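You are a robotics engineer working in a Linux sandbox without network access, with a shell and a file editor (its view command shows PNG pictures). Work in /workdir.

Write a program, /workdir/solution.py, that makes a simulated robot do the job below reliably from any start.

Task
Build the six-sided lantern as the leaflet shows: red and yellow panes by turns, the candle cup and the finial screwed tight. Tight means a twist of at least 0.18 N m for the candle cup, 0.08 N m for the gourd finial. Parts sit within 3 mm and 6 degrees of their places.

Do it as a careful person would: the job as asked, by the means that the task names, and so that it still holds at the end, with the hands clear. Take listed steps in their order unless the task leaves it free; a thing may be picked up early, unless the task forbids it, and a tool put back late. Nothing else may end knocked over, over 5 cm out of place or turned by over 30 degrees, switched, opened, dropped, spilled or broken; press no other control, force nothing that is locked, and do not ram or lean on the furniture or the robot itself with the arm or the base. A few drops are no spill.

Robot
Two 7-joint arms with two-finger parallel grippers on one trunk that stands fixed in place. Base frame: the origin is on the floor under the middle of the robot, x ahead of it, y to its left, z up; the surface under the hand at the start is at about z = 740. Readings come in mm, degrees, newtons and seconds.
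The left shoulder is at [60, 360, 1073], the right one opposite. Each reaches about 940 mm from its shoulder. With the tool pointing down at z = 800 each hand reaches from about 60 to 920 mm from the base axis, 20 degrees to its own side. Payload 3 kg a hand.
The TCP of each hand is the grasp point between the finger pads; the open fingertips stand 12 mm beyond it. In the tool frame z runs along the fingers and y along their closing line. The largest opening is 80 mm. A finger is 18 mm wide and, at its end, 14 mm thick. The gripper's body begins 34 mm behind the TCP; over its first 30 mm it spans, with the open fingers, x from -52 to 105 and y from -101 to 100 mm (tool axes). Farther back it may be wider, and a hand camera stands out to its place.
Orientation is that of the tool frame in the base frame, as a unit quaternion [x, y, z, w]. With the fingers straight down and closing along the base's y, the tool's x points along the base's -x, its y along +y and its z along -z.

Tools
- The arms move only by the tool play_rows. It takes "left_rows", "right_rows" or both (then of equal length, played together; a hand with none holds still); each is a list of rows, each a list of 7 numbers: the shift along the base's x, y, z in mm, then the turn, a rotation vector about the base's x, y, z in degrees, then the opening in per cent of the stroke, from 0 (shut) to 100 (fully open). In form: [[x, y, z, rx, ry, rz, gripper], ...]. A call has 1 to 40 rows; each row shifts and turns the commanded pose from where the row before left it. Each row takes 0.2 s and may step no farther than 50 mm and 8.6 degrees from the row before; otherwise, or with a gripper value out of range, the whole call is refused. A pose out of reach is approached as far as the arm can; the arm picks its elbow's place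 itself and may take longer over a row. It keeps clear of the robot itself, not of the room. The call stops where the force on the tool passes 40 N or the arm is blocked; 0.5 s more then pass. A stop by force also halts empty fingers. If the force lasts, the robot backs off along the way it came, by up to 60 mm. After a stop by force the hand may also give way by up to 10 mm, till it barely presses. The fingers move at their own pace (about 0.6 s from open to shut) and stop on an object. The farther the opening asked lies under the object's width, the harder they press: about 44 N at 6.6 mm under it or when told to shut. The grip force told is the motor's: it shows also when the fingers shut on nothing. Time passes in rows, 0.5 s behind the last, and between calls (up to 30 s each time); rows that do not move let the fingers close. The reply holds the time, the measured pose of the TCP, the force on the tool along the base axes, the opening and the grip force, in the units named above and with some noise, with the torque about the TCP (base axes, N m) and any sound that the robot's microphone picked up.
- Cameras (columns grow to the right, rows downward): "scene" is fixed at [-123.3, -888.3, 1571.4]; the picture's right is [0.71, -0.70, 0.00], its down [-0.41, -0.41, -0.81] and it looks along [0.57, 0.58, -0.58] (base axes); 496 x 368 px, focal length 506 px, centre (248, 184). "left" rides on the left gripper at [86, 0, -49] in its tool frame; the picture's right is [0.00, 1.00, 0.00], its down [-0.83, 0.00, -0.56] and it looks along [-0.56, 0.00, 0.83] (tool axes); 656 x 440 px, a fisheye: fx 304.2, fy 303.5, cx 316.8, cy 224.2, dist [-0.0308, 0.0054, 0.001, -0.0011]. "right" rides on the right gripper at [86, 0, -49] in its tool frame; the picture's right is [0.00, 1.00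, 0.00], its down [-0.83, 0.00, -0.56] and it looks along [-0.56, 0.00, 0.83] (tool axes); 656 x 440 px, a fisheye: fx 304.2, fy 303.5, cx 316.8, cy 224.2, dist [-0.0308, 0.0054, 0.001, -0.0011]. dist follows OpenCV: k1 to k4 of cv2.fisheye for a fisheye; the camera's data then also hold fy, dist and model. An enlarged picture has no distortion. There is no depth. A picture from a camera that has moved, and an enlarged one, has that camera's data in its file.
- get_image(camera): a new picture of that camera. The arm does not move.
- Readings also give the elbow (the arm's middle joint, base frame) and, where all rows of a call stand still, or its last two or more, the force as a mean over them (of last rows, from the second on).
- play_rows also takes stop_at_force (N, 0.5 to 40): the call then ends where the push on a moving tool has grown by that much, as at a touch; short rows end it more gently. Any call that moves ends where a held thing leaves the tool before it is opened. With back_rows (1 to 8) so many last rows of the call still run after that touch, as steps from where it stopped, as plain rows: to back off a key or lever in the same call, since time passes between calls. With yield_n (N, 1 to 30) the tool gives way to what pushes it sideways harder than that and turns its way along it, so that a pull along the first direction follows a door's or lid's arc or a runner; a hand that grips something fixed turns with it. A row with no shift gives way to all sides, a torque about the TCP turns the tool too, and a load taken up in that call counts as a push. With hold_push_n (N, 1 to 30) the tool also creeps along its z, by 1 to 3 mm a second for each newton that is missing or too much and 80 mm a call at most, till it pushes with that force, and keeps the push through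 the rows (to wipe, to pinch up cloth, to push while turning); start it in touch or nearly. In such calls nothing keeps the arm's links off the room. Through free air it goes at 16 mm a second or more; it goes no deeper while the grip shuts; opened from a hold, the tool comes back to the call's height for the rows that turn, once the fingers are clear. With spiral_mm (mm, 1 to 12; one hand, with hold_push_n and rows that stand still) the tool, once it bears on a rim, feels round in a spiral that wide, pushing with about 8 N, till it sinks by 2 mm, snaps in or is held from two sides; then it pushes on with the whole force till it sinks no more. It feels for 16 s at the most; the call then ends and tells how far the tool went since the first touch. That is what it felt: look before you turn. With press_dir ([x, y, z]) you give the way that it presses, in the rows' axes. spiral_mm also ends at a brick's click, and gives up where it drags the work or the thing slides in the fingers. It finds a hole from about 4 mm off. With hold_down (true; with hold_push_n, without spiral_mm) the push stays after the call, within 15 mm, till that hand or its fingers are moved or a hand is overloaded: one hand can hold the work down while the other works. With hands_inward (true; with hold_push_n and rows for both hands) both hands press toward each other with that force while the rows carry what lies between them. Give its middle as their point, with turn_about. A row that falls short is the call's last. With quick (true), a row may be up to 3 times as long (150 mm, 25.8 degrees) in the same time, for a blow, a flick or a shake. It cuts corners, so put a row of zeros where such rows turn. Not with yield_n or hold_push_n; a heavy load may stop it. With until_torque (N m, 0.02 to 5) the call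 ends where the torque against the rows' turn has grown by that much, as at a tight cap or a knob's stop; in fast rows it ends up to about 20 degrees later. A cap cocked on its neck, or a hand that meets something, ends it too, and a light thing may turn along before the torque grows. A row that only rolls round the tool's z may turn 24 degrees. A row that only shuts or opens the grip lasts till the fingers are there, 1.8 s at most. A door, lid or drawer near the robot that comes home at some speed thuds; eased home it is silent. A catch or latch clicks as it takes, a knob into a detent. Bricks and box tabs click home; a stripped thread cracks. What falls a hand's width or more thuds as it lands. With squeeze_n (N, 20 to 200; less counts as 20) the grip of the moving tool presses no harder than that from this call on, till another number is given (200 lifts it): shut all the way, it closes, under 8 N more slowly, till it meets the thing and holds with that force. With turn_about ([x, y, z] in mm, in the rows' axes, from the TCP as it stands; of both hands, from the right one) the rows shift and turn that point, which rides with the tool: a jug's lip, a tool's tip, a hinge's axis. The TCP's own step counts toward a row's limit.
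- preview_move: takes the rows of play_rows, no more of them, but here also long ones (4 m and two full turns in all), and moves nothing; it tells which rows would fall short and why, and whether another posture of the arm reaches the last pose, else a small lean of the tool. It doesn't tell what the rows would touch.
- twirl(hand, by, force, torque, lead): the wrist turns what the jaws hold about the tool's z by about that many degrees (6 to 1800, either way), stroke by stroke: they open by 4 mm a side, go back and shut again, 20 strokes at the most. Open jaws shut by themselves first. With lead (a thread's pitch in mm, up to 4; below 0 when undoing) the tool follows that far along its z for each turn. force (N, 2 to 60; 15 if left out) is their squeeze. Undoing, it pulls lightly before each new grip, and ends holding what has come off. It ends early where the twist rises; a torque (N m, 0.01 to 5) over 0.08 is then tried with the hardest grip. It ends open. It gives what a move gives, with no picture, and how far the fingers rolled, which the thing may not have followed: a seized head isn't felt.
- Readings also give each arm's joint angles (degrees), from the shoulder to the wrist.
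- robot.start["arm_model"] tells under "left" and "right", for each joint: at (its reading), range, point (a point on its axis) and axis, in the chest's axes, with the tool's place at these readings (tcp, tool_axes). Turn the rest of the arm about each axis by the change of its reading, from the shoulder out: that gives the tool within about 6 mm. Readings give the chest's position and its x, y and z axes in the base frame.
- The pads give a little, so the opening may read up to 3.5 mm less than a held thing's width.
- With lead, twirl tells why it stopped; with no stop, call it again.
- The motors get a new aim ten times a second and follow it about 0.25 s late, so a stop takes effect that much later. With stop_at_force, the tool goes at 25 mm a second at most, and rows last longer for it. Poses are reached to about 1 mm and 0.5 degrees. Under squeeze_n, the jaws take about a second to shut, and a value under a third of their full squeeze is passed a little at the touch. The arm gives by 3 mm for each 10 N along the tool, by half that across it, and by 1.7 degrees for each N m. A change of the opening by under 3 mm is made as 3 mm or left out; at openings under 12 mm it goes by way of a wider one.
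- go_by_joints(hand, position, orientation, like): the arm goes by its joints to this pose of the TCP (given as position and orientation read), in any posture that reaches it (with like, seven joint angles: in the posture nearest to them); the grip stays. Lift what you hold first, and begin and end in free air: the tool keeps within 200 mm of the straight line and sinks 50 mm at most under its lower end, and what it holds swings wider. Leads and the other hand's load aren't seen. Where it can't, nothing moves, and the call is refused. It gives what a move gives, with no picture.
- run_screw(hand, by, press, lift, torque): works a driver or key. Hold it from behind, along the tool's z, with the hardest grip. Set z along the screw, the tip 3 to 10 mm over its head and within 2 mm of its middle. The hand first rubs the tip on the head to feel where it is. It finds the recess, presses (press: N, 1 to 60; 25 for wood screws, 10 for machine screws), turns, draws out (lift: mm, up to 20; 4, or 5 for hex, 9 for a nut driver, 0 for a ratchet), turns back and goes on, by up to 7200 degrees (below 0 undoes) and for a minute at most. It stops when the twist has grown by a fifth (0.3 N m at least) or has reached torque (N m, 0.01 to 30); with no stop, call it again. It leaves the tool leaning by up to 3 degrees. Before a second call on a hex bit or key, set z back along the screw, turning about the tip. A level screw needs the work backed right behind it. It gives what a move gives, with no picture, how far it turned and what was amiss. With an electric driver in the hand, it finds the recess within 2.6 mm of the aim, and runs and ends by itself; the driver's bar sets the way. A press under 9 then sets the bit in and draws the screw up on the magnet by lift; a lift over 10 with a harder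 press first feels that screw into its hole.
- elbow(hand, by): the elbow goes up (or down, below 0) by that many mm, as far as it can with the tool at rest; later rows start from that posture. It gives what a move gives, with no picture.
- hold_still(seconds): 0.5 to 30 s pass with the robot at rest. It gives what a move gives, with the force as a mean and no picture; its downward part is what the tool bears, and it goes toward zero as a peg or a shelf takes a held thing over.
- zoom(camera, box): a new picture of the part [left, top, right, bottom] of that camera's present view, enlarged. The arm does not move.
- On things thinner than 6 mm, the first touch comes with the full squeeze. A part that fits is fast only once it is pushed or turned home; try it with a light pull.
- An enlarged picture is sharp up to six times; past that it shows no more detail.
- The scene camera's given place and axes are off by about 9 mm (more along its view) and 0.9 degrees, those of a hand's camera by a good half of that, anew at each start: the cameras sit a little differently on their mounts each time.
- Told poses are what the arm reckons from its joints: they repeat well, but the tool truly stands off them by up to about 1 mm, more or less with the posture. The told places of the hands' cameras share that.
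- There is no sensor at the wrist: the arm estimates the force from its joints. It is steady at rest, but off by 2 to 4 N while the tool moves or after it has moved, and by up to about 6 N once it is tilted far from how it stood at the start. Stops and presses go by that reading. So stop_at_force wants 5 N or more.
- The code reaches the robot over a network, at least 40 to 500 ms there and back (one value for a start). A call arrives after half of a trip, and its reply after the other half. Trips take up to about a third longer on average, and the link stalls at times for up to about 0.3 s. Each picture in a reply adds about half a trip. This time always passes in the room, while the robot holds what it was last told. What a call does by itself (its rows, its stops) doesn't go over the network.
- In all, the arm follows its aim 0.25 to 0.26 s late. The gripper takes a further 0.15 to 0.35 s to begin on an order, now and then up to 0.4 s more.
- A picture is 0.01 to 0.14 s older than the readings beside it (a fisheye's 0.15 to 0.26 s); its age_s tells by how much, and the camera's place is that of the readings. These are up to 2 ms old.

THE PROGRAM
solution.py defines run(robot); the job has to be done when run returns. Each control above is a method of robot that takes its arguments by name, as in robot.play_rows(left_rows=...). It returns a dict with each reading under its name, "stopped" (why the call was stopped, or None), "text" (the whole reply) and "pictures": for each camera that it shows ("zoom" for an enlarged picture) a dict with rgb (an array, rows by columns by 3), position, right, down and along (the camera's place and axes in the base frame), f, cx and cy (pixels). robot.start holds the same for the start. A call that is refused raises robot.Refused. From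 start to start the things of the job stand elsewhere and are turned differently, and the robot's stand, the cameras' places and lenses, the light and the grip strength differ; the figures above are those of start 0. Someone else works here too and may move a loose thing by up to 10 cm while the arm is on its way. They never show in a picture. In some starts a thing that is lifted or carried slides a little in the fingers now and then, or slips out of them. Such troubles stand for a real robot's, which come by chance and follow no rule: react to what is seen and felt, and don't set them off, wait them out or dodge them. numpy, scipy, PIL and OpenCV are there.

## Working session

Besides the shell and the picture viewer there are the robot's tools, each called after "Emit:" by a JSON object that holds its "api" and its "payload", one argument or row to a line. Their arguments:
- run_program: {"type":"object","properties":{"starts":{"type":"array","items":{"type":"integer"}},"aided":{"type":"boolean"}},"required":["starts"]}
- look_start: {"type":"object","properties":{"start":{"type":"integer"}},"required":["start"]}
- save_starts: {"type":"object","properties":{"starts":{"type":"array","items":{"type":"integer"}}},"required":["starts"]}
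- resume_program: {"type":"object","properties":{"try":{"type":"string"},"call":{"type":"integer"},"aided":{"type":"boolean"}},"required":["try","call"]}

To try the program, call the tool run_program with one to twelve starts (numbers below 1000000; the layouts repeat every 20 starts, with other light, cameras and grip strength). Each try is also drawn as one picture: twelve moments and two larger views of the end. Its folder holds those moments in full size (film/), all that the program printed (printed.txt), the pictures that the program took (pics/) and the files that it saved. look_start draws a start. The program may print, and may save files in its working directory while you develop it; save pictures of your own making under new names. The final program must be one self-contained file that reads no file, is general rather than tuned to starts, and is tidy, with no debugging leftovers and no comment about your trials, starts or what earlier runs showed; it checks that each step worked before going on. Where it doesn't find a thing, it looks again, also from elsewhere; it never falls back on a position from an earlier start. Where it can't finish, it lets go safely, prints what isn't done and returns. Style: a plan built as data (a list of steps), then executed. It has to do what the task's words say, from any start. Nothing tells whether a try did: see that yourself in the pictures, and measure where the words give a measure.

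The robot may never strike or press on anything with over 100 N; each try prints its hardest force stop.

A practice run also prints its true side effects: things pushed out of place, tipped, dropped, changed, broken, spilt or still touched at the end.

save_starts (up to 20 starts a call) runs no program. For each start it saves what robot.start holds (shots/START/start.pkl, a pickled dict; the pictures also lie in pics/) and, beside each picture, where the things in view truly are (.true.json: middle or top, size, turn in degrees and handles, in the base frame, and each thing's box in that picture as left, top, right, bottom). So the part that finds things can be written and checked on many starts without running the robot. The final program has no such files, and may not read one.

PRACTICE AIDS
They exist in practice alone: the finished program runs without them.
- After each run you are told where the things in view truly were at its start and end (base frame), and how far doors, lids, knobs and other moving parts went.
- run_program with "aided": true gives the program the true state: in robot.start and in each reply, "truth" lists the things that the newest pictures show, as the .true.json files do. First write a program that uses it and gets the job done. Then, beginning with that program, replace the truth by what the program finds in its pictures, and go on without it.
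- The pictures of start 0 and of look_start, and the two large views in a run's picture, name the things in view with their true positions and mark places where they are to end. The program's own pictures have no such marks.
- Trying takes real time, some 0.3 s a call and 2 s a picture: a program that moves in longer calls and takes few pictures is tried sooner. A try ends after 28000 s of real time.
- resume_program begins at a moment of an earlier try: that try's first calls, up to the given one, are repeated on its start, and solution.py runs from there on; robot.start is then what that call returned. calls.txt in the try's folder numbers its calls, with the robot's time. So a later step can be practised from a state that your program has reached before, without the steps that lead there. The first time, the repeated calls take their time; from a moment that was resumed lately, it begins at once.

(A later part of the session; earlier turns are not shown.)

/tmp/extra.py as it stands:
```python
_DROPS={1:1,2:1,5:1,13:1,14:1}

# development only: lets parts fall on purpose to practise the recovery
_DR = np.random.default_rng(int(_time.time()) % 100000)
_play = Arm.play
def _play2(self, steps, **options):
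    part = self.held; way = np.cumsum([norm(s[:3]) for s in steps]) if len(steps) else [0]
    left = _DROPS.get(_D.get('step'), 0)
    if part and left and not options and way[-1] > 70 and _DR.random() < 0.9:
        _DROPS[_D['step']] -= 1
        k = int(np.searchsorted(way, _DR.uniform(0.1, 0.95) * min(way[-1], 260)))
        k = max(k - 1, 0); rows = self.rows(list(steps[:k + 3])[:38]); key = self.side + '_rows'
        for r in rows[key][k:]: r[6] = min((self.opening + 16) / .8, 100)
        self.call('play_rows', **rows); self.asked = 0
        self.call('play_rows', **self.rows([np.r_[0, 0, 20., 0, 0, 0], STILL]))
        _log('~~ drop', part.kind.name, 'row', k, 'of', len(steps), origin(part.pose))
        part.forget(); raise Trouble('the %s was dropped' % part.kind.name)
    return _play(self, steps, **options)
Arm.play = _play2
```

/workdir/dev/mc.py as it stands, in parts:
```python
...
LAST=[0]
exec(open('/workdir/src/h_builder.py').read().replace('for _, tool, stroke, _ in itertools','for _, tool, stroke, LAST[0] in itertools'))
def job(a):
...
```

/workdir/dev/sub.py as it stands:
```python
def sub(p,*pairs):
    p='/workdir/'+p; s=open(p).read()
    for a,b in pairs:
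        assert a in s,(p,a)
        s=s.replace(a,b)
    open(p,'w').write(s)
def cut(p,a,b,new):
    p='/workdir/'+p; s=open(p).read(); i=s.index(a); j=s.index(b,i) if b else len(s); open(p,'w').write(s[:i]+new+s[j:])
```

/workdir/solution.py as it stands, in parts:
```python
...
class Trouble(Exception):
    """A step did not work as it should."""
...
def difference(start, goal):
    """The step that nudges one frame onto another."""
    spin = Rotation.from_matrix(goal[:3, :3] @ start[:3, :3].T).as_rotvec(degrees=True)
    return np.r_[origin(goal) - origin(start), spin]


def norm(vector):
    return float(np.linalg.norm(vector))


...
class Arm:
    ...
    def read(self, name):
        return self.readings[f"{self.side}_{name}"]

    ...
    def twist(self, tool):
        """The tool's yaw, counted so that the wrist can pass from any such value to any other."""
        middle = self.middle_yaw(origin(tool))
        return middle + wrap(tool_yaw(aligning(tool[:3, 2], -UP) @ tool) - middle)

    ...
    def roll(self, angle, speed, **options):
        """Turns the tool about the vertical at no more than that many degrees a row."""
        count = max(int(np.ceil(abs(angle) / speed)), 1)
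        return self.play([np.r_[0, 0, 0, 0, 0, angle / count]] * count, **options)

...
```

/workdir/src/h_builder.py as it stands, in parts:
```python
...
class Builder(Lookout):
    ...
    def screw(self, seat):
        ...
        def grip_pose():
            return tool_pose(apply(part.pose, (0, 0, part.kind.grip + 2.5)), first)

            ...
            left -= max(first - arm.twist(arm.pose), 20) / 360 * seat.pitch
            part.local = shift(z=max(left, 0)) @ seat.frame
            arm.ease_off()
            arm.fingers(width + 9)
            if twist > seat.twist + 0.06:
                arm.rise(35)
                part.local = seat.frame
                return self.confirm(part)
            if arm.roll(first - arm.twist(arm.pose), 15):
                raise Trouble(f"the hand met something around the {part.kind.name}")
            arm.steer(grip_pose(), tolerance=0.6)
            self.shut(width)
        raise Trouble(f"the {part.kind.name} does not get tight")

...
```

```bash
cd /workdir && awk '$1>=56 && $1<=92' runs/029_start105/log.txt | grep -E "play|= |tow|!!" | sed 's/  */ /g; s/ T \[[^]]*\]//' | cut -c1-170; awk '$1>=344 && $1<=346' runs/029_start105/log.txt | grep play| sed 's/  */ /g; s/ T \[[^]]*\]//' | cut -c1-170; awk '$1>=317 && $1<=319' runs/029_start127/log.txt | grep play| sed 's/  */ /g; s/ T \[[^]]*\]//' | cut -c1-170; grep -B1 -A8 ">tow" runs/029_start105/log.txt | sed 's/  */ /g; s/ T \[[^]]*\]//' | cut -c1-150
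```

```text
 57 114.6 = drip pan [626. -5.5 760.2] tilt 65.5 yaw -33.8 | err [ 0.1 -0.1 -1.3] true [623.0, -10.0, 764.0] tilt 66 yaw -65.0
 58 114.6 = grasp right tool [622.1 -11.7 769.5] z [0.21, 0.57, -0.8] yaw 47 in part [-0.3 5.4 10.5] w 52 76 merit 3
 61 122.6 = drip pan [626.3 -3.8 760.7] tilt 65.1 yaw -33.7 | err [ 0.4 1.6 -0.8] true [623.0, -10.0, 764.0] tilt 66 yaw -65.0
 62 125.6 play 11 {'stop_at_force': 10} -> [618.8 -21. 786.7] yaw 47 F [1.2, -0.7, 1.3] w 75.8
 63 127.3 play 6 {'stop_at_force': 8} -> [621.5 -11.3 772.2] yaw 47 F [1.0, -1.4, 0.3] w 75.8
 64 128.5 play 3 {'stop_at_force': 7} -> [622.9 -10.4 769.9] yaw 47 F [1.0, -1.7, 1.2] w 75.8
 65 130.3 play 2 {'squeeze_n': 40} -> [622.5 -10.4 769.9] yaw 47 F [0.9, -1.3, 1.9] w 50.1
 66 132.2 play 5 {'stop_at_force': 25} -> [623.5 -10.5 791.7] yaw 47 F [1.3, -1.5, -0.6] w 50.1
 69 140.4 play 10 {'stop_at_force': 6} -> row 10 (right force changed by as much as wa [600.6 -94.1 755. ] yaw 71 F [-0.6, 0.2, -0.5] w 50.1
 83 167.0 = drip pan [599. -98.6 738.4] tilt 0.0 yaw 101.1 | err [-0. -0.6 -1.6] true [599.0, -98.0, 746.0] tilt 0 yaw -62.0
 84 167.0 = grasp right tool [599. -98.6 752.7] z [-0.0, 0.0, -1.0] yaw 101 in part [ 0. 0. 14.3] w 52 76 merit 30
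 87 172.0 = drip pan [598.6 -98.3 738.4] tilt 0.0 yaw 101.1 | err [-0.4 -0.3 -1.6] true [599.0, -98.0, 746.0] tilt 0 yaw -62.0
 88 175.5 play 14 {'stop_at_force': 10} -> [599. -98.5 772.5] yaw 101 F [-0.5, -1.5, 0.9] w 76.2
 89 177.3 play 6 {'stop_at_force': 8} -> [598.5 -98.2 755.2] yaw 101 F [-0.1, -0.2, -0.6] w 76.2
 90 178.4 play 3 {'stop_at_force': 7} -> [598.8 -98.5 753. ] yaw 101 F [0.1, -0.3, 0.0] w 76.2
 91 180.4 play 2 {'squeeze_n': 40} -> [598.9 -98.4 753.2] yaw 101 F [-0.4, -0.3, -0.2] w 0.0
 91 180.4 !! grip the fingers shut to 0 mm instead of 52 mm
 345 572.0 play 12 {'stop_at_force': 10} -> [ 659.1 -315.9 784.9] yaw -5 F [0.2, 0.1, 6.1] w 45.3
 346 573.3 play 6 {'stop_at_force': 8} -> row 3 (right force changed by as much as was [ 658.6 -316.3 782.4] yaw -6 F [0.1, -1.8, -0.9] w 46.1
 318 570.9 play 14 {'stop_at_force': 10} -> [498.6 138.5 770.8] yaw 97 F [-3.6, 1.8, 2.5] w 46.3
 319 572.7 play 6 {'stop_at_force': 8} -> row 6 (right force changed by as much as was [498.4 130.8 758.3] yaw 97 F [-1.0, -0.9, 3.9] w 46.4
 594 949.4 >plan_grasp finial
 594 949.4 >tow finial
 594 949.4 >plan_tow finial 
 595 949.4 = tow right [562.4 9.9 754.8] z [0.36, -0.1, -0.93] yaw -15 way [ -31.1 -115.9 0. ]
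 598 964.0 play 16 {'stop_at_force': 6} -> row 15 (right force changed by as much as wa [562. 10.2 754.9] yaw -15 F [0.7, -0.2, 1.1] w 58.1
 600 966.9 play 2 {'squeeze_n': 20} -> [562.2 9.8 755.8] yaw -15 F [0.9, 0.6, 0.4] w 25.8
 602 973.6 play 25 {'stop_at_force': 15} -> [ 531.1 -105.2 761.4] yaw -15 F [-0.1, 0.1, -0.6] w 25.8
 603 975.0 play 4 {'stop_at_force': 6} -> [ 531.4 -105.3 755.2] yaw -15 F [0.4, -0.8, 0.1] w 25.8
 605 978.1 >search finial
 611 989.8 >examine [ 540. -108. 744.] 
```

```bash
cd /workdir && cat > /tmp/ed6.py <<'EOF'
exec(open('/workdir/dev/sub.py').read())
sub('src/h_builder.py',
 ('''            if arm.roll(first - arm.twist(arm.pose), 15):
''','''            if norm(difference(arm.pose, grip_pose())[:2]) > 6:
                raise Trouble(f"the {part.kind.name} has been pushed aside")
            if arm.roll(first - arm.twist(arm.pose), 15):
'''))
EOF
python /tmp/ed6.py; rm -f /tmp/extra.py; cat src/*.py > solution.py; python -c "exec(open('solution.py').read())" && python -m pyflakes solution.py 2>&1 | head; awk 'length>120' solution.py | wc -l; awk 'length>125' solution.py | cut -c1-100; cp solution.py /workdir/sol_038.py
```

```text
python3.13: No module named pyflakes
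7
```

Emit:
{"api": "run_program", "payload": {
  "starts": [200,201,202,203,204,205,206,207,208,209],
  "aided": false
}}

```text
start 200: the program ran to its end; ended at 859 s after 501 calls; force stops 0; side effects: none; picture: runs/038_start200/film.png
truly, at the start (base frame, mm): lantern base middle [636.0, -210.0, 763.0], turned -173.0 degrees; drip pan middle [474.0, -175.0, 746.0], turned 170.0 degrees; battery candle middle [486.0, -512.0, 775.0], turned -163.0 degrees; red lantern pane middle [616.0, 107.0, 806.0], turned -128.0 degrees; yellow lantern pane middle [668.0, 66.0, 806.0], turned -128.0 degrees; red lantern pane middle [572.0, 50.0, 806.0], turned -128.0 degrees; yellow lantern pane middle [624.0, 9.0, 806.0], turned -128.0 degrees; red lantern pane middle [580.0, -48.0, 806.0], turned -128.0 degrees; yellow lantern pane middle [528.0, -8.0, 806.0], turned -128.0 degrees; lantern roof middle [612.0, -437.0, 772.0], turned -106.0 degrees; candle cup middle [455.0, -336.0, 757.0], turned -30.0 degrees; gourd finial middle [469.0, -408.0, 753.0], turned -53.0 degrees; panel holder middle [594.0, 33.0, 750.0], turned -128.0 degrees; steel infuser middle [553.0, -580.0, 759.0], turned -90.0 degrees; small pitcher middle [448.0, -610.0, 771.0], turned -110.0 degrees; small clay pot middle [653.0, -619.0, 765.0], turned -78.0 degrees
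truly, at the end (base frame, mm): lantern base middle [635.0, -214.0, 763.0], turned 179.0 degrees; drip pan middle [634.0, -214.0, 778.0], turned 159.0 degrees; battery candle middle [634.0, -214.0, 827.0], turned -136.0 degrees; red lantern pane middle [593.0, -190.0, 817.0], turned -122.0 degrees; yellow lantern pane middle [593.0, -238.0, 817.0], turned -62.0 degrees; red lantern pane middle [677.0, -191.0, 817.0], turned -62.0 degrees; yellow lantern pane middle [676.0, -239.0, 817.0], turned -121.0 degrees; red lantern pane middle [634.0, -262.0, 817.0], turned 178.0 degrees; yellow lantern pane middle [636.0, -166.0, 817.0], turned 180.0 degrees; lantern roof middle [635.0, -214.0, 900.0], turned -61.0 degrees; candle cup middle [635.0, -214.0, 791.0], turned -34.0 degrees; gourd finial middle [635.0, -214.0, 939.0], turned 137.0 degrees; small pitcher middle [448.0, -610.0, 771.0], turned -110.0 degrees; steel infuser middle [553.0, -580.0, 759.0], turned -90.0 degrees; tasting cup middle [428.0, -720.0, 756.0], turned -90.0 degrees; clay pot lid middle [548.0, -665.0, 753.0], turned -90.0 degrees
The lantern is built.

start 201: the program ran to its end; ended at 947 s after 539 calls; force stops 0; side effects: none; picture: runs/038_start201/film.png
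truly, at the start (base frame, mm): lantern base middle [613.0, -1.0, 763.0], turned -94.0 degrees; drip pan middle [463.0, -161.0, 746.0], turned -35.0 degrees; battery candle middle [513.0, -311.0, 775.0], turned -130.0 degrees; red lantern pane middle [537.0, 297.0, 806.0], turned -107.0 degrees; yellow lantern pane middle [600.0, 277.0, 806.0], turned -107.0 degrees; red lantern pane middle [515.0, 228.0, 806.0], turned -107.0 degrees; yellow lantern pane middle [578.0, 208.0, 806.0], turned -107.0 degrees; red lantern pane middle [556.0, 140.0, 806.0], turned -107.0 degrees; yellow lantern pane middle [493.0, 160.0, 806.0], turned -107.0 degrees; lantern roof middle [719.0, -248.0, 772.0], turned -2.0 degrees; candle cup middle [516.0, -236.0, 757.0], turned 20.0 degrees; gourd finial middle [452.0, -260.0, 753.0], turned 40.0 degrees; panel holder middle [541.0, 220.0, 750.0], turned -107.0 degrees; steel infuser middle [603.0, -430.0, 759.0], turned -90.0 degrees; small pitcher middle [498.0, -460.0, 771.0], turned -110.0 degrees
truly, at the end (base frame, mm): lantern base middle [612.0, -1.0, 763.0], turned -103.0 degrees; drip pan middle [613.0, 0.0, 778.0], turned 43.0 degrees; battery candle middle [612.0, -1.0, 827.0], turned -138.0 degrees; red lantern pane middle [566.0, 10.0, 817.0], turned -104.0 degrees; yellow lantern pane middle [580.0, -36.0, 817.0], turned -43.0 degrees; red lantern pane middle [645.0, 34.0, 817.0], turned -44.0 degrees; yellow lantern pane middle [598.0, 45.0, 817.0], turned -164.0 degrees; red lantern pane middle [627.0, -47.0, 817.0], turned -164.0 degrees; yellow lantern pane middle [659.0, -11.0, 817.0], turned -103.0 degrees; lantern roof middle [613.0, -1.0, 900.0], turned 17.0 degrees; candle cup middle [612.0, -1.0, 791.0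], turned 2.0 degrees; gourd finial middle [613.0, -1.0, 939.0], turned -142.0 degrees; small pitcher middle [498.0, -460.0, 771.0], turned -110.0 degrees; tasting cup middle [478.0, -570.0, 756.0], turned -90.0 degrees; tasting cup middle [473.0, -660.0, 756.0], turned -90.0 degrees; clay pot lid middle [598.0, -515.0, 753.0], turned -90.0 degrees
lay the drip pan over the stud: the drip pan slipped out of the fingers
lay the drip pan over the stud: the fingers shut to 0 mm instead of 52 mm
The lantern is built.

start 202: the program ran to its end; ended at 995 s after 563 calls; force stops 0; side effects: none; picture: runs/038_start202/film.png
truly, at the start (base frame, mm): lantern base middle [481.0, -69.0, 763.0], turned 83.0 degrees; drip pan middle [529.0, -207.0, 746.0], turned -99.0 degrees; battery candle middle [633.0, -407.0, 775.0], turned -76.0 degrees; red lantern pane middle [693.0, 153.0, 806.0], turned -98.0 degrees; yellow lantern pane middle [758.0, 143.0, 806.0], turned -98.0 degrees; red lantern pane middle [683.0, 81.0, 806.0], turned -98.0 degrees; yellow lantern pane middle [748.0, 72.0, 806.0], turned -98.0 degrees; red lantern pane middle [738.0, 1.0, 806.0], turned -98.0 degrees; yellow lantern pane middle [673.0, 10.0, 806.0], turned -98.0 degrees; lantern roof middle [672.0, -244.0, 772.0], turned -3.0 degrees; candle cup middle [517.0, -331.0, 757.0], turned 36.0 degrees; gourd finial middle [538.0, -400.0, 753.0], turned -151.0 degrees; steel infuser middle [603.0, -530.0, 759.0], turned -90.0 degrees; small pitcher middle [498.0, -560.0, 771.0], turned -110.0 degrees; panel holder middle [710.0, 77.0, 750.0], turned -98.0 degrees; small clay pot middle [703.0, -569.0, 765.0], turned -78.0 degrees
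truly, at the end (base frame, mm): lantern base middle [482.0, -66.0, 763.0], turned 71.0 degrees; drip pan middle [482.0, -66.0, 778.0], turned -111.0 degrees; battery candle middle [481.0, -66.0, 827.0], turned -37.0 degrees; red lantern pane middle [491.0, -113.0, 817.0], turned -169.0 degrees; yellow lantern pane middle [527.0, -81.0, 817.0], turned -109.0 degrees; red lantern pane middle [518.0, -34.0, 817.0], turned -49.0 degrees; yellow lantern pane middle [446.0, -98.0, 817.0], turned -49.0 degrees; red lantern pane middle [436.0, -51.0, 817.0], turned -109.0 degrees; yellow lantern pane middle [472.0, -19.0, 817.0], turned -169.0 degrees; lantern roof middle [481.0, -66.0, 900.0], turned 11.0 degrees; candle cup middle [482.0, -66.0, 791.0], turned 14.0 degrees; gourd finial middle [481.0, -66.0, 939.0], turned 50.0 degrees; small pitcher middle [498.0, -560.0, 771.0], turned -110.0 degrees; tasting cup middle [478.0, -670.0, 756.0], turned -90.0 degrees; steel infuser middle [603.0, -530.0, 759.0], turned -90.0 degrees; clay pot lid middle [598.0, -615.0, 753.0], turned -90.0 degrees
lay the drip pan over the stud: the drip pan slipped out of the fingers
The lantern is built.

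start 203: the program ran to its end; ended at 1202 s after 661 calls; force stops 0; side effects: none; picture: runs/038_start203/film.png
truly, at the start (base frame, mm): lantern base middle [481.0, 17.0, 763.0], turned 180.0 degrees; drip pan middle [521.0, -210.0, 746.0], turned -68.0 degrees; battery candle middle [582.0, -477.0, 775.0], turned -151.0 degrees; red lantern pane middle [708.0, 94.0, 806.0], turned -91.0 degrees; yellow lantern pane middle [774.0, 93.0, 806.0], turned -91.0 degrees; red lantern pane middle [707.0, 22.0, 806.0], turned -91.0 degrees; yellow lantern pane middle [773.0, 21.0, 806.0], turned -91.0 degrees; red lantern pane middle [772.0, -51.0, 806.0], turned -91.0 degrees; yellow lantern pane middle [706.0, -50.0, 806.0], turned -91.0 degrees; lantern roof middle [694.0, -278.0, 772.0], turned 20.0 degrees; candle cup middle [524.0, -363.0, 757.0], turned -180.0 degrees; gourd finial middle [499.0, -301.0, 753.0], turned 178.0 degrees; panel holder middle [734.0, 22.0, 750.0], turned -91.0 degrees
truly, at the end (base frame, mm): lantern base middle [479.0, 18.0, 763.0], turned 175.0 degrees; drip pan middle [479.0, 19.0, 778.0], turned -76.0 degrees; battery candle middle [479.0, 18.0, 827.0], turned -88.0 degrees; red lantern pane middle [475.0, -29.0, 817.0], turned -5.0 degrees; yellow lantern pane middle [483.0, 66.0, 817.0], turned -5.0 degrees; red lantern pane middle [440.0, 46.0, 817.0], turned -125.0 degrees; yellow lantern pane middle [519.0, -9.0, 817.0], turned -125.0 degrees; yellow lantern pane middle [436.0, -2.0, 817.0], turned -65.0 degrees; lantern roof middle [479.0, 18.0, 900.0], turned 55.0 degrees; candle cup middle [479.0, 18.0, 791.0], turned 160.0 degrees; gourd finial middle [479.0, 18.0, 939.0], turned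 -6.0 degrees; small pitcher middle [498.0, -610.0, 771.0], turned -110.0 degrees; steel infuser middle [603.0, -580.0, 759.0], turned -90.0 degrees; tasting cup middle [478.0, -720.0, 756.0], turned -90.0 degrees
lay the drip pan over the stud: the fingers shut to 0 mm instead of 52 mm
The lantern is built.

start 204: the program ran to its end; ended at 991 s after 612 calls; force stops 0; side effects: none; picture: runs/038_start204/film.png
truly, at the start (base frame, mm): lantern base middle [422.0, 59.0, 763.0], turned 179.0 degrees; drip pan middle [455.0, -159.0, 746.0], turned 28.0 degrees; battery candle middle [475.0, -508.0, 775.0], turned 51.0 degrees; red lantern pane middle [545.0, -5.0, 806.0], turned -91.0 degrees; yellow lantern pane middle [611.0, -6.0, 806.0], turned -91.0 degrees; red lantern pane middle [544.0, -77.0, 806.0], turned -91.0 degrees; yellow lantern pane middle [610.0, -78.0, 806.0], turned -91.0 degrees; red lantern pane middle [609.0, -150.0, 806.0], turned -91.0 degrees; yellow lantern pane middle [543.0, -149.0, 806.0], turned -91.0 degrees; lantern roof middle [672.0, -291.0, 772.0], turned 78.0 degrees; candle cup middle [544.0, -351.0, 757.0], turned 153.0 degrees; gourd finial middle [486.0, -347.0, 753.0], turned 126.0 degrees; panel holder middle [572.0, -78.0, 750.0], turned -91.0 degrees
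truly, at the end (base frame, mm): lantern base middle [424.0, 57.0, 763.0], turned 173.0 degrees; drip pan middle [423.0, 57.0, 778.0], turned 28.0 degrees; red lantern pane middle [468.0, 76.0, 817.0], turned -67.0 degrees; yellow lantern pane middle [430.0, 105.0, 817.0], turned -8.0 degrees; red lantern pane middle [386.0, 86.0, 817.0], turned -128.0 degrees; yellow lantern pane middle [379.0, 39.0, 817.0], turned -68.0 degrees; red lantern pane middle [417.0, 10.0, 817.0], turned -7.0 degrees; yellow lantern pane middle [462.0, 29.0, 817.0], turned -128.0 degrees; lantern roof middle [424.0, 57.0, 900.0], turned 113.0 degrees; candle cup middle [424.0, 57.0, 791.0], turned 139.0 degrees; gourd finial middle [424.0, 57.0, 939.0], turned -104.0 degrees; small pitcher middle [448.0, -610.0, 771.0], turned -110.0 degrees; steel infuser middle [553.0, -580.0, 759.0], turned -90.0 degrees; tasting cup middle [428.0, -720.0, 756.0], turned -90.0 degrees; clay pot lid middle [548.0, -665.0, 753.0], turned -90.0 degrees
set the finial on the roof: the finial slipped out of the fingers
The lantern is built.

start 205: the program ran to its end; ended at 1263 s after 684 calls; force stops 0; side effects: none; picture: runs/038_start205/film.png
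truly, at the start (base frame, mm): lantern base middle [676.0, 44.0, 763.0], turned -92.0 degrees; drip pan middle [538.0, -85.0, 746.0], turned -90.0 degrees; battery candle middle [580.0, -335.0, 775.0], turned 112.0 degrees; red lantern pane middle [737.0, 337.0, 806.0], turned -125.0 degrees; yellow lantern pane middle [791.0, 299.0, 806.0], turned -125.0 degrees; red lantern pane middle [696.0, 278.0, 806.0], turned -125.0 degrees; yellow lantern pane middle [750.0, 240.0, 806.0], turned -125.0 degrees; red lantern pane middle [709.0, 181.0, 806.0], turned -125.0 degrees; yellow lantern pane middle [655.0, 219.0, 806.0], turned -125.0 degrees; lantern roof middle [732.0, -240.0, 772.0], turned 164.0 degrees; candle cup middle [590.0, -201.0, 757.0], turned 11.0 degrees; gourd finial middle [563.0, 11.0, 753.0], turned 121.0 degrees; panel holder middle [718.0, 262.0, 750.0], turned -125.0 degrees; small pitcher middle [548.0, -410.0, 771.0], turned -110.0 degrees; steel infuser middle [653.0, -380.0, 759.0], turned -90.0 degrees; clay pot lid middle [648.0, -465.0, 753.0], turned -90.0 degrees
truly, at the end (base frame, mm): lantern base middle [677.0, 42.0, 763.0], turned -102.0 degrees; drip pan middle [677.0, 42.0, 778.0], turned -94.0 degrees; battery candle middle [677.0, 42.0, 827.0], turned 113.0 degrees; red lantern pane middle [645.0, 7.0, 817.0], turned -42.0 degrees; yellow lantern pane middle [692.0, -3.0, 817.0], turned -162.0 degrees; red lantern pane middle [662.0, 88.0, 817.0], turned -162.0 degrees; yellow lantern pane middle [630.0, 52.0, 817.0], turned -102.0 degrees; red lantern pane middle [724.0, 32.0, 817.0], turned -102.0 degrees; yellow lantern pane middle [708.0, 78.0, 817.0], turned -42.0 degrees; lantern roof middle [677.0, 42.0, 900.0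], turned -162.0 degrees; candle cup middle [677.0, 42.0, 791.0], turned -7.0 degrees; gourd finial middle [677.0, 42.0, 939.0], turned -60.0 degrees; tasting cup middle [528.0, -520.0, 756.0], turned -90.0 degrees; tasting cup middle [523.0, -610.0, 756.0], turned -90.0 degrees; small pitcher middle [548.0, -410.0, 771.0], turned -110.0 degrees; tasting cup middle [533.0, -705.0, 756.0], turned -90.0 degrees
The lantern is built.

start 206: the program ran to its end; ended at 1075 s after 535 calls; force stops 0; side effects: none; picture: runs/038_start206/film.png
truly, at the start (base frame, mm): lantern base middle [745.0, -142.0, 763.0], turned 179.0 degrees; drip pan middle [665.0, -260.0, 746.0], turned -103.0 degrees; battery candle middle [507.0, -492.0, 775.0], turned 107.0 degrees; red lantern pane middle [555.0, 139.0, 806.0], turned -87.0 degrees; yellow lantern pane middle [621.0, 142.0, 806.0], turned -87.0 degrees; red lantern pane middle [558.0, 67.0, 806.0], turned -87.0 degrees; yellow lantern pane middle [624.0, 70.0, 806.0], turned -87.0 degrees; red lantern pane middle [628.0, -2.0, 806.0], turned -87.0 degrees; yellow lantern pane middle [562.0, -5.0, 806.0], turned -87.0 degrees; lantern roof middle [764.0, -415.0, 772.0], turned 170.0 degrees; candle cup middle [558.0, -415.0, 757.0], turned -90.0 degrees; gourd finial middle [517.0, -346.0, 753.0], turned -81.0 degrees; panel holder middle [586.0, 68.0, 750.0], turned -87.0 degrees
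truly, at the end (base frame, mm): lantern base middle [745.0, -142.0, 763.0], turned 171.0 degrees; drip pan middle [745.0, -141.0, 778.0], turned -117.0 degrees; battery candle middle [745.0, -141.0, 827.0], turned 125.0 degrees; red lantern pane middle [753.0, -94.0, 817.0], turned -9.0 degrees; yellow lantern pane middle [708.0, -112.0, 817.0], turned -129.0 degrees; red lantern pane middle [783.0, -172.0, 817.0], turned -129.0 degrees; yellow lantern pane middle [790.0, -124.0, 817.0], turned -69.0 degrees; red lantern pane middle [701.0, -159.0, 817.0], turned -69.0 degrees; yellow lantern pane middle [738.0, -189.0, 817.0], turned -9.0 degrees; lantern roof middle [746.0, -142.0, 900.0], turned 171.0 degrees; candle cup middle [745.0, -142.0, 791.0], turned -113.0 degrees; gourd finial middle [746.0, -142.0, 939.0], turned 132.0 degrees; small pitcher middle [548.0, -610.0, 771.0], turned -110.0 degrees; tasting cup middle [528.0, -720.0, 756.0], turned -90.0 degrees
The lantern is built.

start 207: the program ran to its end; ended at 950 s after 568 calls; force stops 0; side effects: none; picture: runs/038_start207/film.png
truly, at the start (base frame, mm): lantern base middle [646.0, -11.0, 763.0], turned -102.0 degrees; drip pan middle [513.0, -64.0, 746.0], turned 5.0 degrees; battery candle middle [426.0, -277.0, 775.0], turned 106.0 degrees; red lantern pane middle [656.0, 280.0, 806.0], turned -89.0 degrees; yellow lantern pane middle [722.0, 282.0, 806.0], turned -89.0 degrees; red lantern pane middle [657.0, 208.0, 806.0], turned -89.0 degrees; yellow lantern pane middle [723.0, 210.0, 806.0], turned -89.0 degrees; red lantern pane middle [725.0, 138.0, 806.0], turned -89.0 degrees; yellow lantern pane middle [659.0, 136.0, 806.0], turned -89.0 degrees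; lantern roof middle [702.0, -245.0, 772.0], turned -108.0 degrees; candle cup middle [509.0, -253.0, 757.0], turned 56.0 degrees; gourd finial middle [523.0, -194.0, 753.0], turned 143.0 degrees; steel infuser middle [603.0, -430.0, 759.0], turned -90.0 degrees; panel holder middle [685.0, 209.0, 750.0], turned -89.0 degrees; small pitcher middle [498.0, -460.0, 771.0], turned -110.0 degrees; small clay pot middle [703.0, -469.0, 765.0], turned -78.0 degrees
truly, at the end (base frame, mm): lantern base middle [647.0, -12.0, 763.0], turned -113.0 degrees; drip pan middle [647.0, -12.0, 778.0], turned 1.0 degrees; battery candle middle [648.0, -12.0, 827.0], turned 110.0 degrees; red lantern pane middle [653.0, -60.0, 817.0], turned -174.0 degrees; yellow lantern pane middle [692.0, -31.0, 817.0], turned -114.0 degrees; red lantern pane middle [604.0, 6.0, 817.0], turned -113.0 degrees; yellow lantern pane middle [609.0, -41.0, 817.0], turned -54.0 degrees; red lantern pane middle [686.0, 17.0, 817.0], turned -54.0 degrees; yellow lantern pane middle [641.0, 35.0, 817.0], turned -174.0 degrees; lantern roof middle [647.0, -12.0, 900.0], turned -113.0 degrees; candle cup middle [647.0, -12.0, 791.0], turned 35.0 degrees; gourd finial middle [647.0, -12.0, 939.0], turned -53.0 degrees; small pitcher middle [498.0, -460.0, 771.0], turned -110.0 degrees; tasting cup middle [478.0, -570.0, 756.0], turned -90.0 degrees; tasting cup middle [473.0, -660.0, 756.0], turned -90.0 degrees; clay pot lid middle [598.0, -515.0, 753.0], turned -90.0 degrees
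The lantern is built.

start 208: the program ran to its end; ended at 980 s after 581 calls; force stops 0; side effects: none; picture: runs/038_start208/film.png
truly, at the start (base frame, mm): lantern base middle [482.0, 7.0, 763.0], turned 89.0 degrees; drip pan middle [493.0, -180.0, 746.0], turned -87.0 degrees; battery candle middle [403.0, -139.0, 775.0], turned -58.0 degrees; red lantern pane middle [656.0, 257.0, 806.0], turned -98.0 degrees; yellow lantern pane middle [722.0, 247.0, 806.0], turned -98.0 degrees; red lantern pane middle [646.0, 185.0, 806.0], turned -98.0 degrees; yellow lantern pane middle [711.0, 176.0, 806.0], turned -98.0 degrees; red lantern pane middle [701.0, 105.0, 806.0], turned -98.0 degrees; yellow lantern pane middle [636.0, 114.0, 806.0], turned -98.0 degrees; lantern roof middle [638.0, -51.0, 772.0], turned -96.0 degrees; candle cup middle [574.0, -183.0, 757.0], turned 41.0 degrees; gourd finial middle [419.0, -211.0, 753.0], turned -177.0 degrees; leaflet middle [853.0, 56.0, 873.0], turned -89.0 degrees; panel holder middle [673.0, 182.0, 750.0], turned -98.0 degrees; steel infuser middle [553.0, -430.0, 759.0], turned -90.0 degrees; small clay pot middle [653.0, -469.0, 765.0], turned -78.0 degrees
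truly, at the end (base frame, mm): lantern base middle [483.0, 6.0, 763.0], turned 87.0 degrees; drip pan middle [483.0, 6.0, 778.0], turned -88.0 degrees; battery candle middle [483.0, 5.0, 827.0], turned -58.0 degrees; red lantern pane middle [510.0, 46.0, 817.0], turned -34.0 degrees; yellow lantern pane middle [462.0, 48.0, 817.0], turned -154.0 degrees; red lantern pane middle [505.0, -37.0, 817.0], turned -154.0 degrees; yellow lantern pane middle [531.0, 3.0, 817.0], turned -94.0 degrees; red lantern pane middle [435.0, 8.0, 817.0], turned -94.0 degrees; yellow lantern pane middle [457.0, -35.0, 817.0], turned -34.0 degrees; lantern roof middle [483.0, 6.0, 900.0], turned -93.0 degrees; candle cup middle [483.0, 6.0, 791.0], turned 41.0 degrees; gourd finial middle [483.0, 6.0, 939.0], turned 41.0 degrees; small pitcher middle [448.0, -460.0, 771.0], turned -110.0 degrees; tasting cup middle [428.0, -570.0, 756.0], turned -90.0 degrees; tasting cup middle [423.0, -660.0, 756.0], turned -90.0 degrees; clay pot lid middle [548.0, -515.0, 753.0], turned -90.0 degrees
The lantern is built.

start 209: the program ran to its end; ended at 885 s after 530 calls; force stops 0; side effects: none; picture: runs/038_start209/film.png
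truly, at the start (base frame, mm): lantern base middle [644.0, -100.0, 763.0], turned 87.0 degrees; drip pan middle [504.0, -129.0, 746.0], turned 25.0 degrees; battery candle middle [551.0, -380.0, 775.0], turned 71.0 degrees; red lantern pane middle [540.0, 218.0, 806.0], turned -119.0 degrees; yellow lantern pane middle [597.0, 185.0, 806.0], turned -119.0 degrees; red lantern pane middle [504.0, 155.0, 806.0], turned -119.0 degrees; yellow lantern pane middle [562.0, 122.0, 806.0], turned -119.0 degrees; red lantern pane middle [526.0, 60.0, 806.0], turned -119.0 degrees; yellow lantern pane middle [469.0, 92.0, 806.0], turned -119.0 degrees; lantern roof middle [674.0, -325.0, 772.0], turned 92.0 degrees; candle cup middle [490.0, -223.0, 757.0], turned 53.0 degrees; gourd finial middle [497.0, -317.0, 753.0], turned 133.0 degrees; panel holder middle [528.0, 141.0, 750.0], turned -119.0 degrees; steel infuser middle [603.0, -480.0, 759.0], turned -90.0 degrees; small pitcher middle [498.0, -510.0, 771.0], turned -110.0 degrees; small clay pot middle [703.0, -519.0, 765.0], turned -78.0 degrees
truly, at the end (base frame, mm): lantern base middle [646.0, -99.0, 763.0], turned 74.0 degrees; drip pan middle [646.0, -100.0, 778.0], turned 8.0 degrees; battery candle middle [646.0, -100.0, 827.0], turned 68.0 degrees; red lantern pane middle [635.0, -53.0, 817.0], turned -167.0 degrees; yellow lantern pane middle [600.0, -86.0, 817.0], turned -106.0 degrees; red lantern pane middle [692.0, -113.0, 817.0], turned -107.0 degrees; yellow lantern pane middle [658.0, -146.0, 817.0], turned -166.0 degrees; red lantern pane middle [612.0, -133.0, 817.0], turned -47.0 degrees; yellow lantern pane middle [681.0, -66.0, 817.0], turned -47.0 degrees; lantern roof middle [646.0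, -99.0, 900.0], turned 74.0 degrees; candle cup middle [646.0, -99.0, 791.0], turned 22.0 degrees; gourd finial middle [646.0, -99.0, 939.0], turned -46.0 degrees; small pitcher middle [498.0, -510.0, 771.0], turned -110.0 degrees; tasting cup middle [478.0, -620.0, 756.0], turned -90.0 degrees; tasting cup middle [473.0, -710.0, 756.0], turned -90.0 degrees; steel infuser middle [603.0, -480.0, 759.0], turned -90.0 degrees
The lantern is built.
```

```bash
cd /workdir && cmp solution.py sol_038.py && wc solution.py && ls runs | tail -20 && grep -n "#" solution.py | head -80
```

```text
  2130  12344 103198 solution.py
029_start127
029_start129
030_start126
031_start126
032_start126
033_start126
034_start126
035_start126
036_start126
037_start126
038_start200
038_start201
038_start202
038_start203
038_start204
038_start205
038_start206
038_start207
038_start208
038_start209
28:# ------------------------------------------------------------------ frames
109:# ------------------------------------------------------------------ shapes
206:# ------------------------------------------------------------------ the parts and the hand
324:# Colours as the logarithms of red and blue over green, less those of the felt.
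397:# ------------------------------------------------------------------ pictures
643:# ------------------------------------------------------------------ the table
762:# ------------------------------------------------------------------ finding things
972:# ------------------------------------------------------------------ arms
1023:    # Reach
1072:    # Moving
1159:    # Looking
1199:# ------------------------------------------------------------------ looking
1450:# ------------------------------------------------------------------ building
1452:# Where a pane's tongue feels for its slot, along and across the camera's line of sight.
1556:    # Planning
1707:    # Taking and leaving
1932:    # The steps of the plan
2081:# ------------------------------------------------------------------ the plan
```

```bash
cd /workdir && ls runs/038_start203 runs/038_start204 && grep -n -i -E "open\(|pickle|truth|imwrite|/tmp|debug|trial|aided" solution.py | head
```

```text
runs/038_start203:
calls.txt
film
film.png
pics
printed.txt
solution.py

runs/038_start204:
calls.txt
film
film.png
pics
printed.txt
solution.py
532:        trials = [state] + [state + 0.01 * np.eye(len(state))[k] for k in free]
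533:        for index, frames in enumerate(zip(*map(place, trials))):
560:        """The step that puts most marks on edges, by ever narrower random trials."""
956:    trials = sorted((jittered(seed(), 1.0) for _ in range(1200 if anyhow else 150)), key=score, reverse=True)
957:    climbers = distinct(kind, trials, 10 if anyhow else 5)
```

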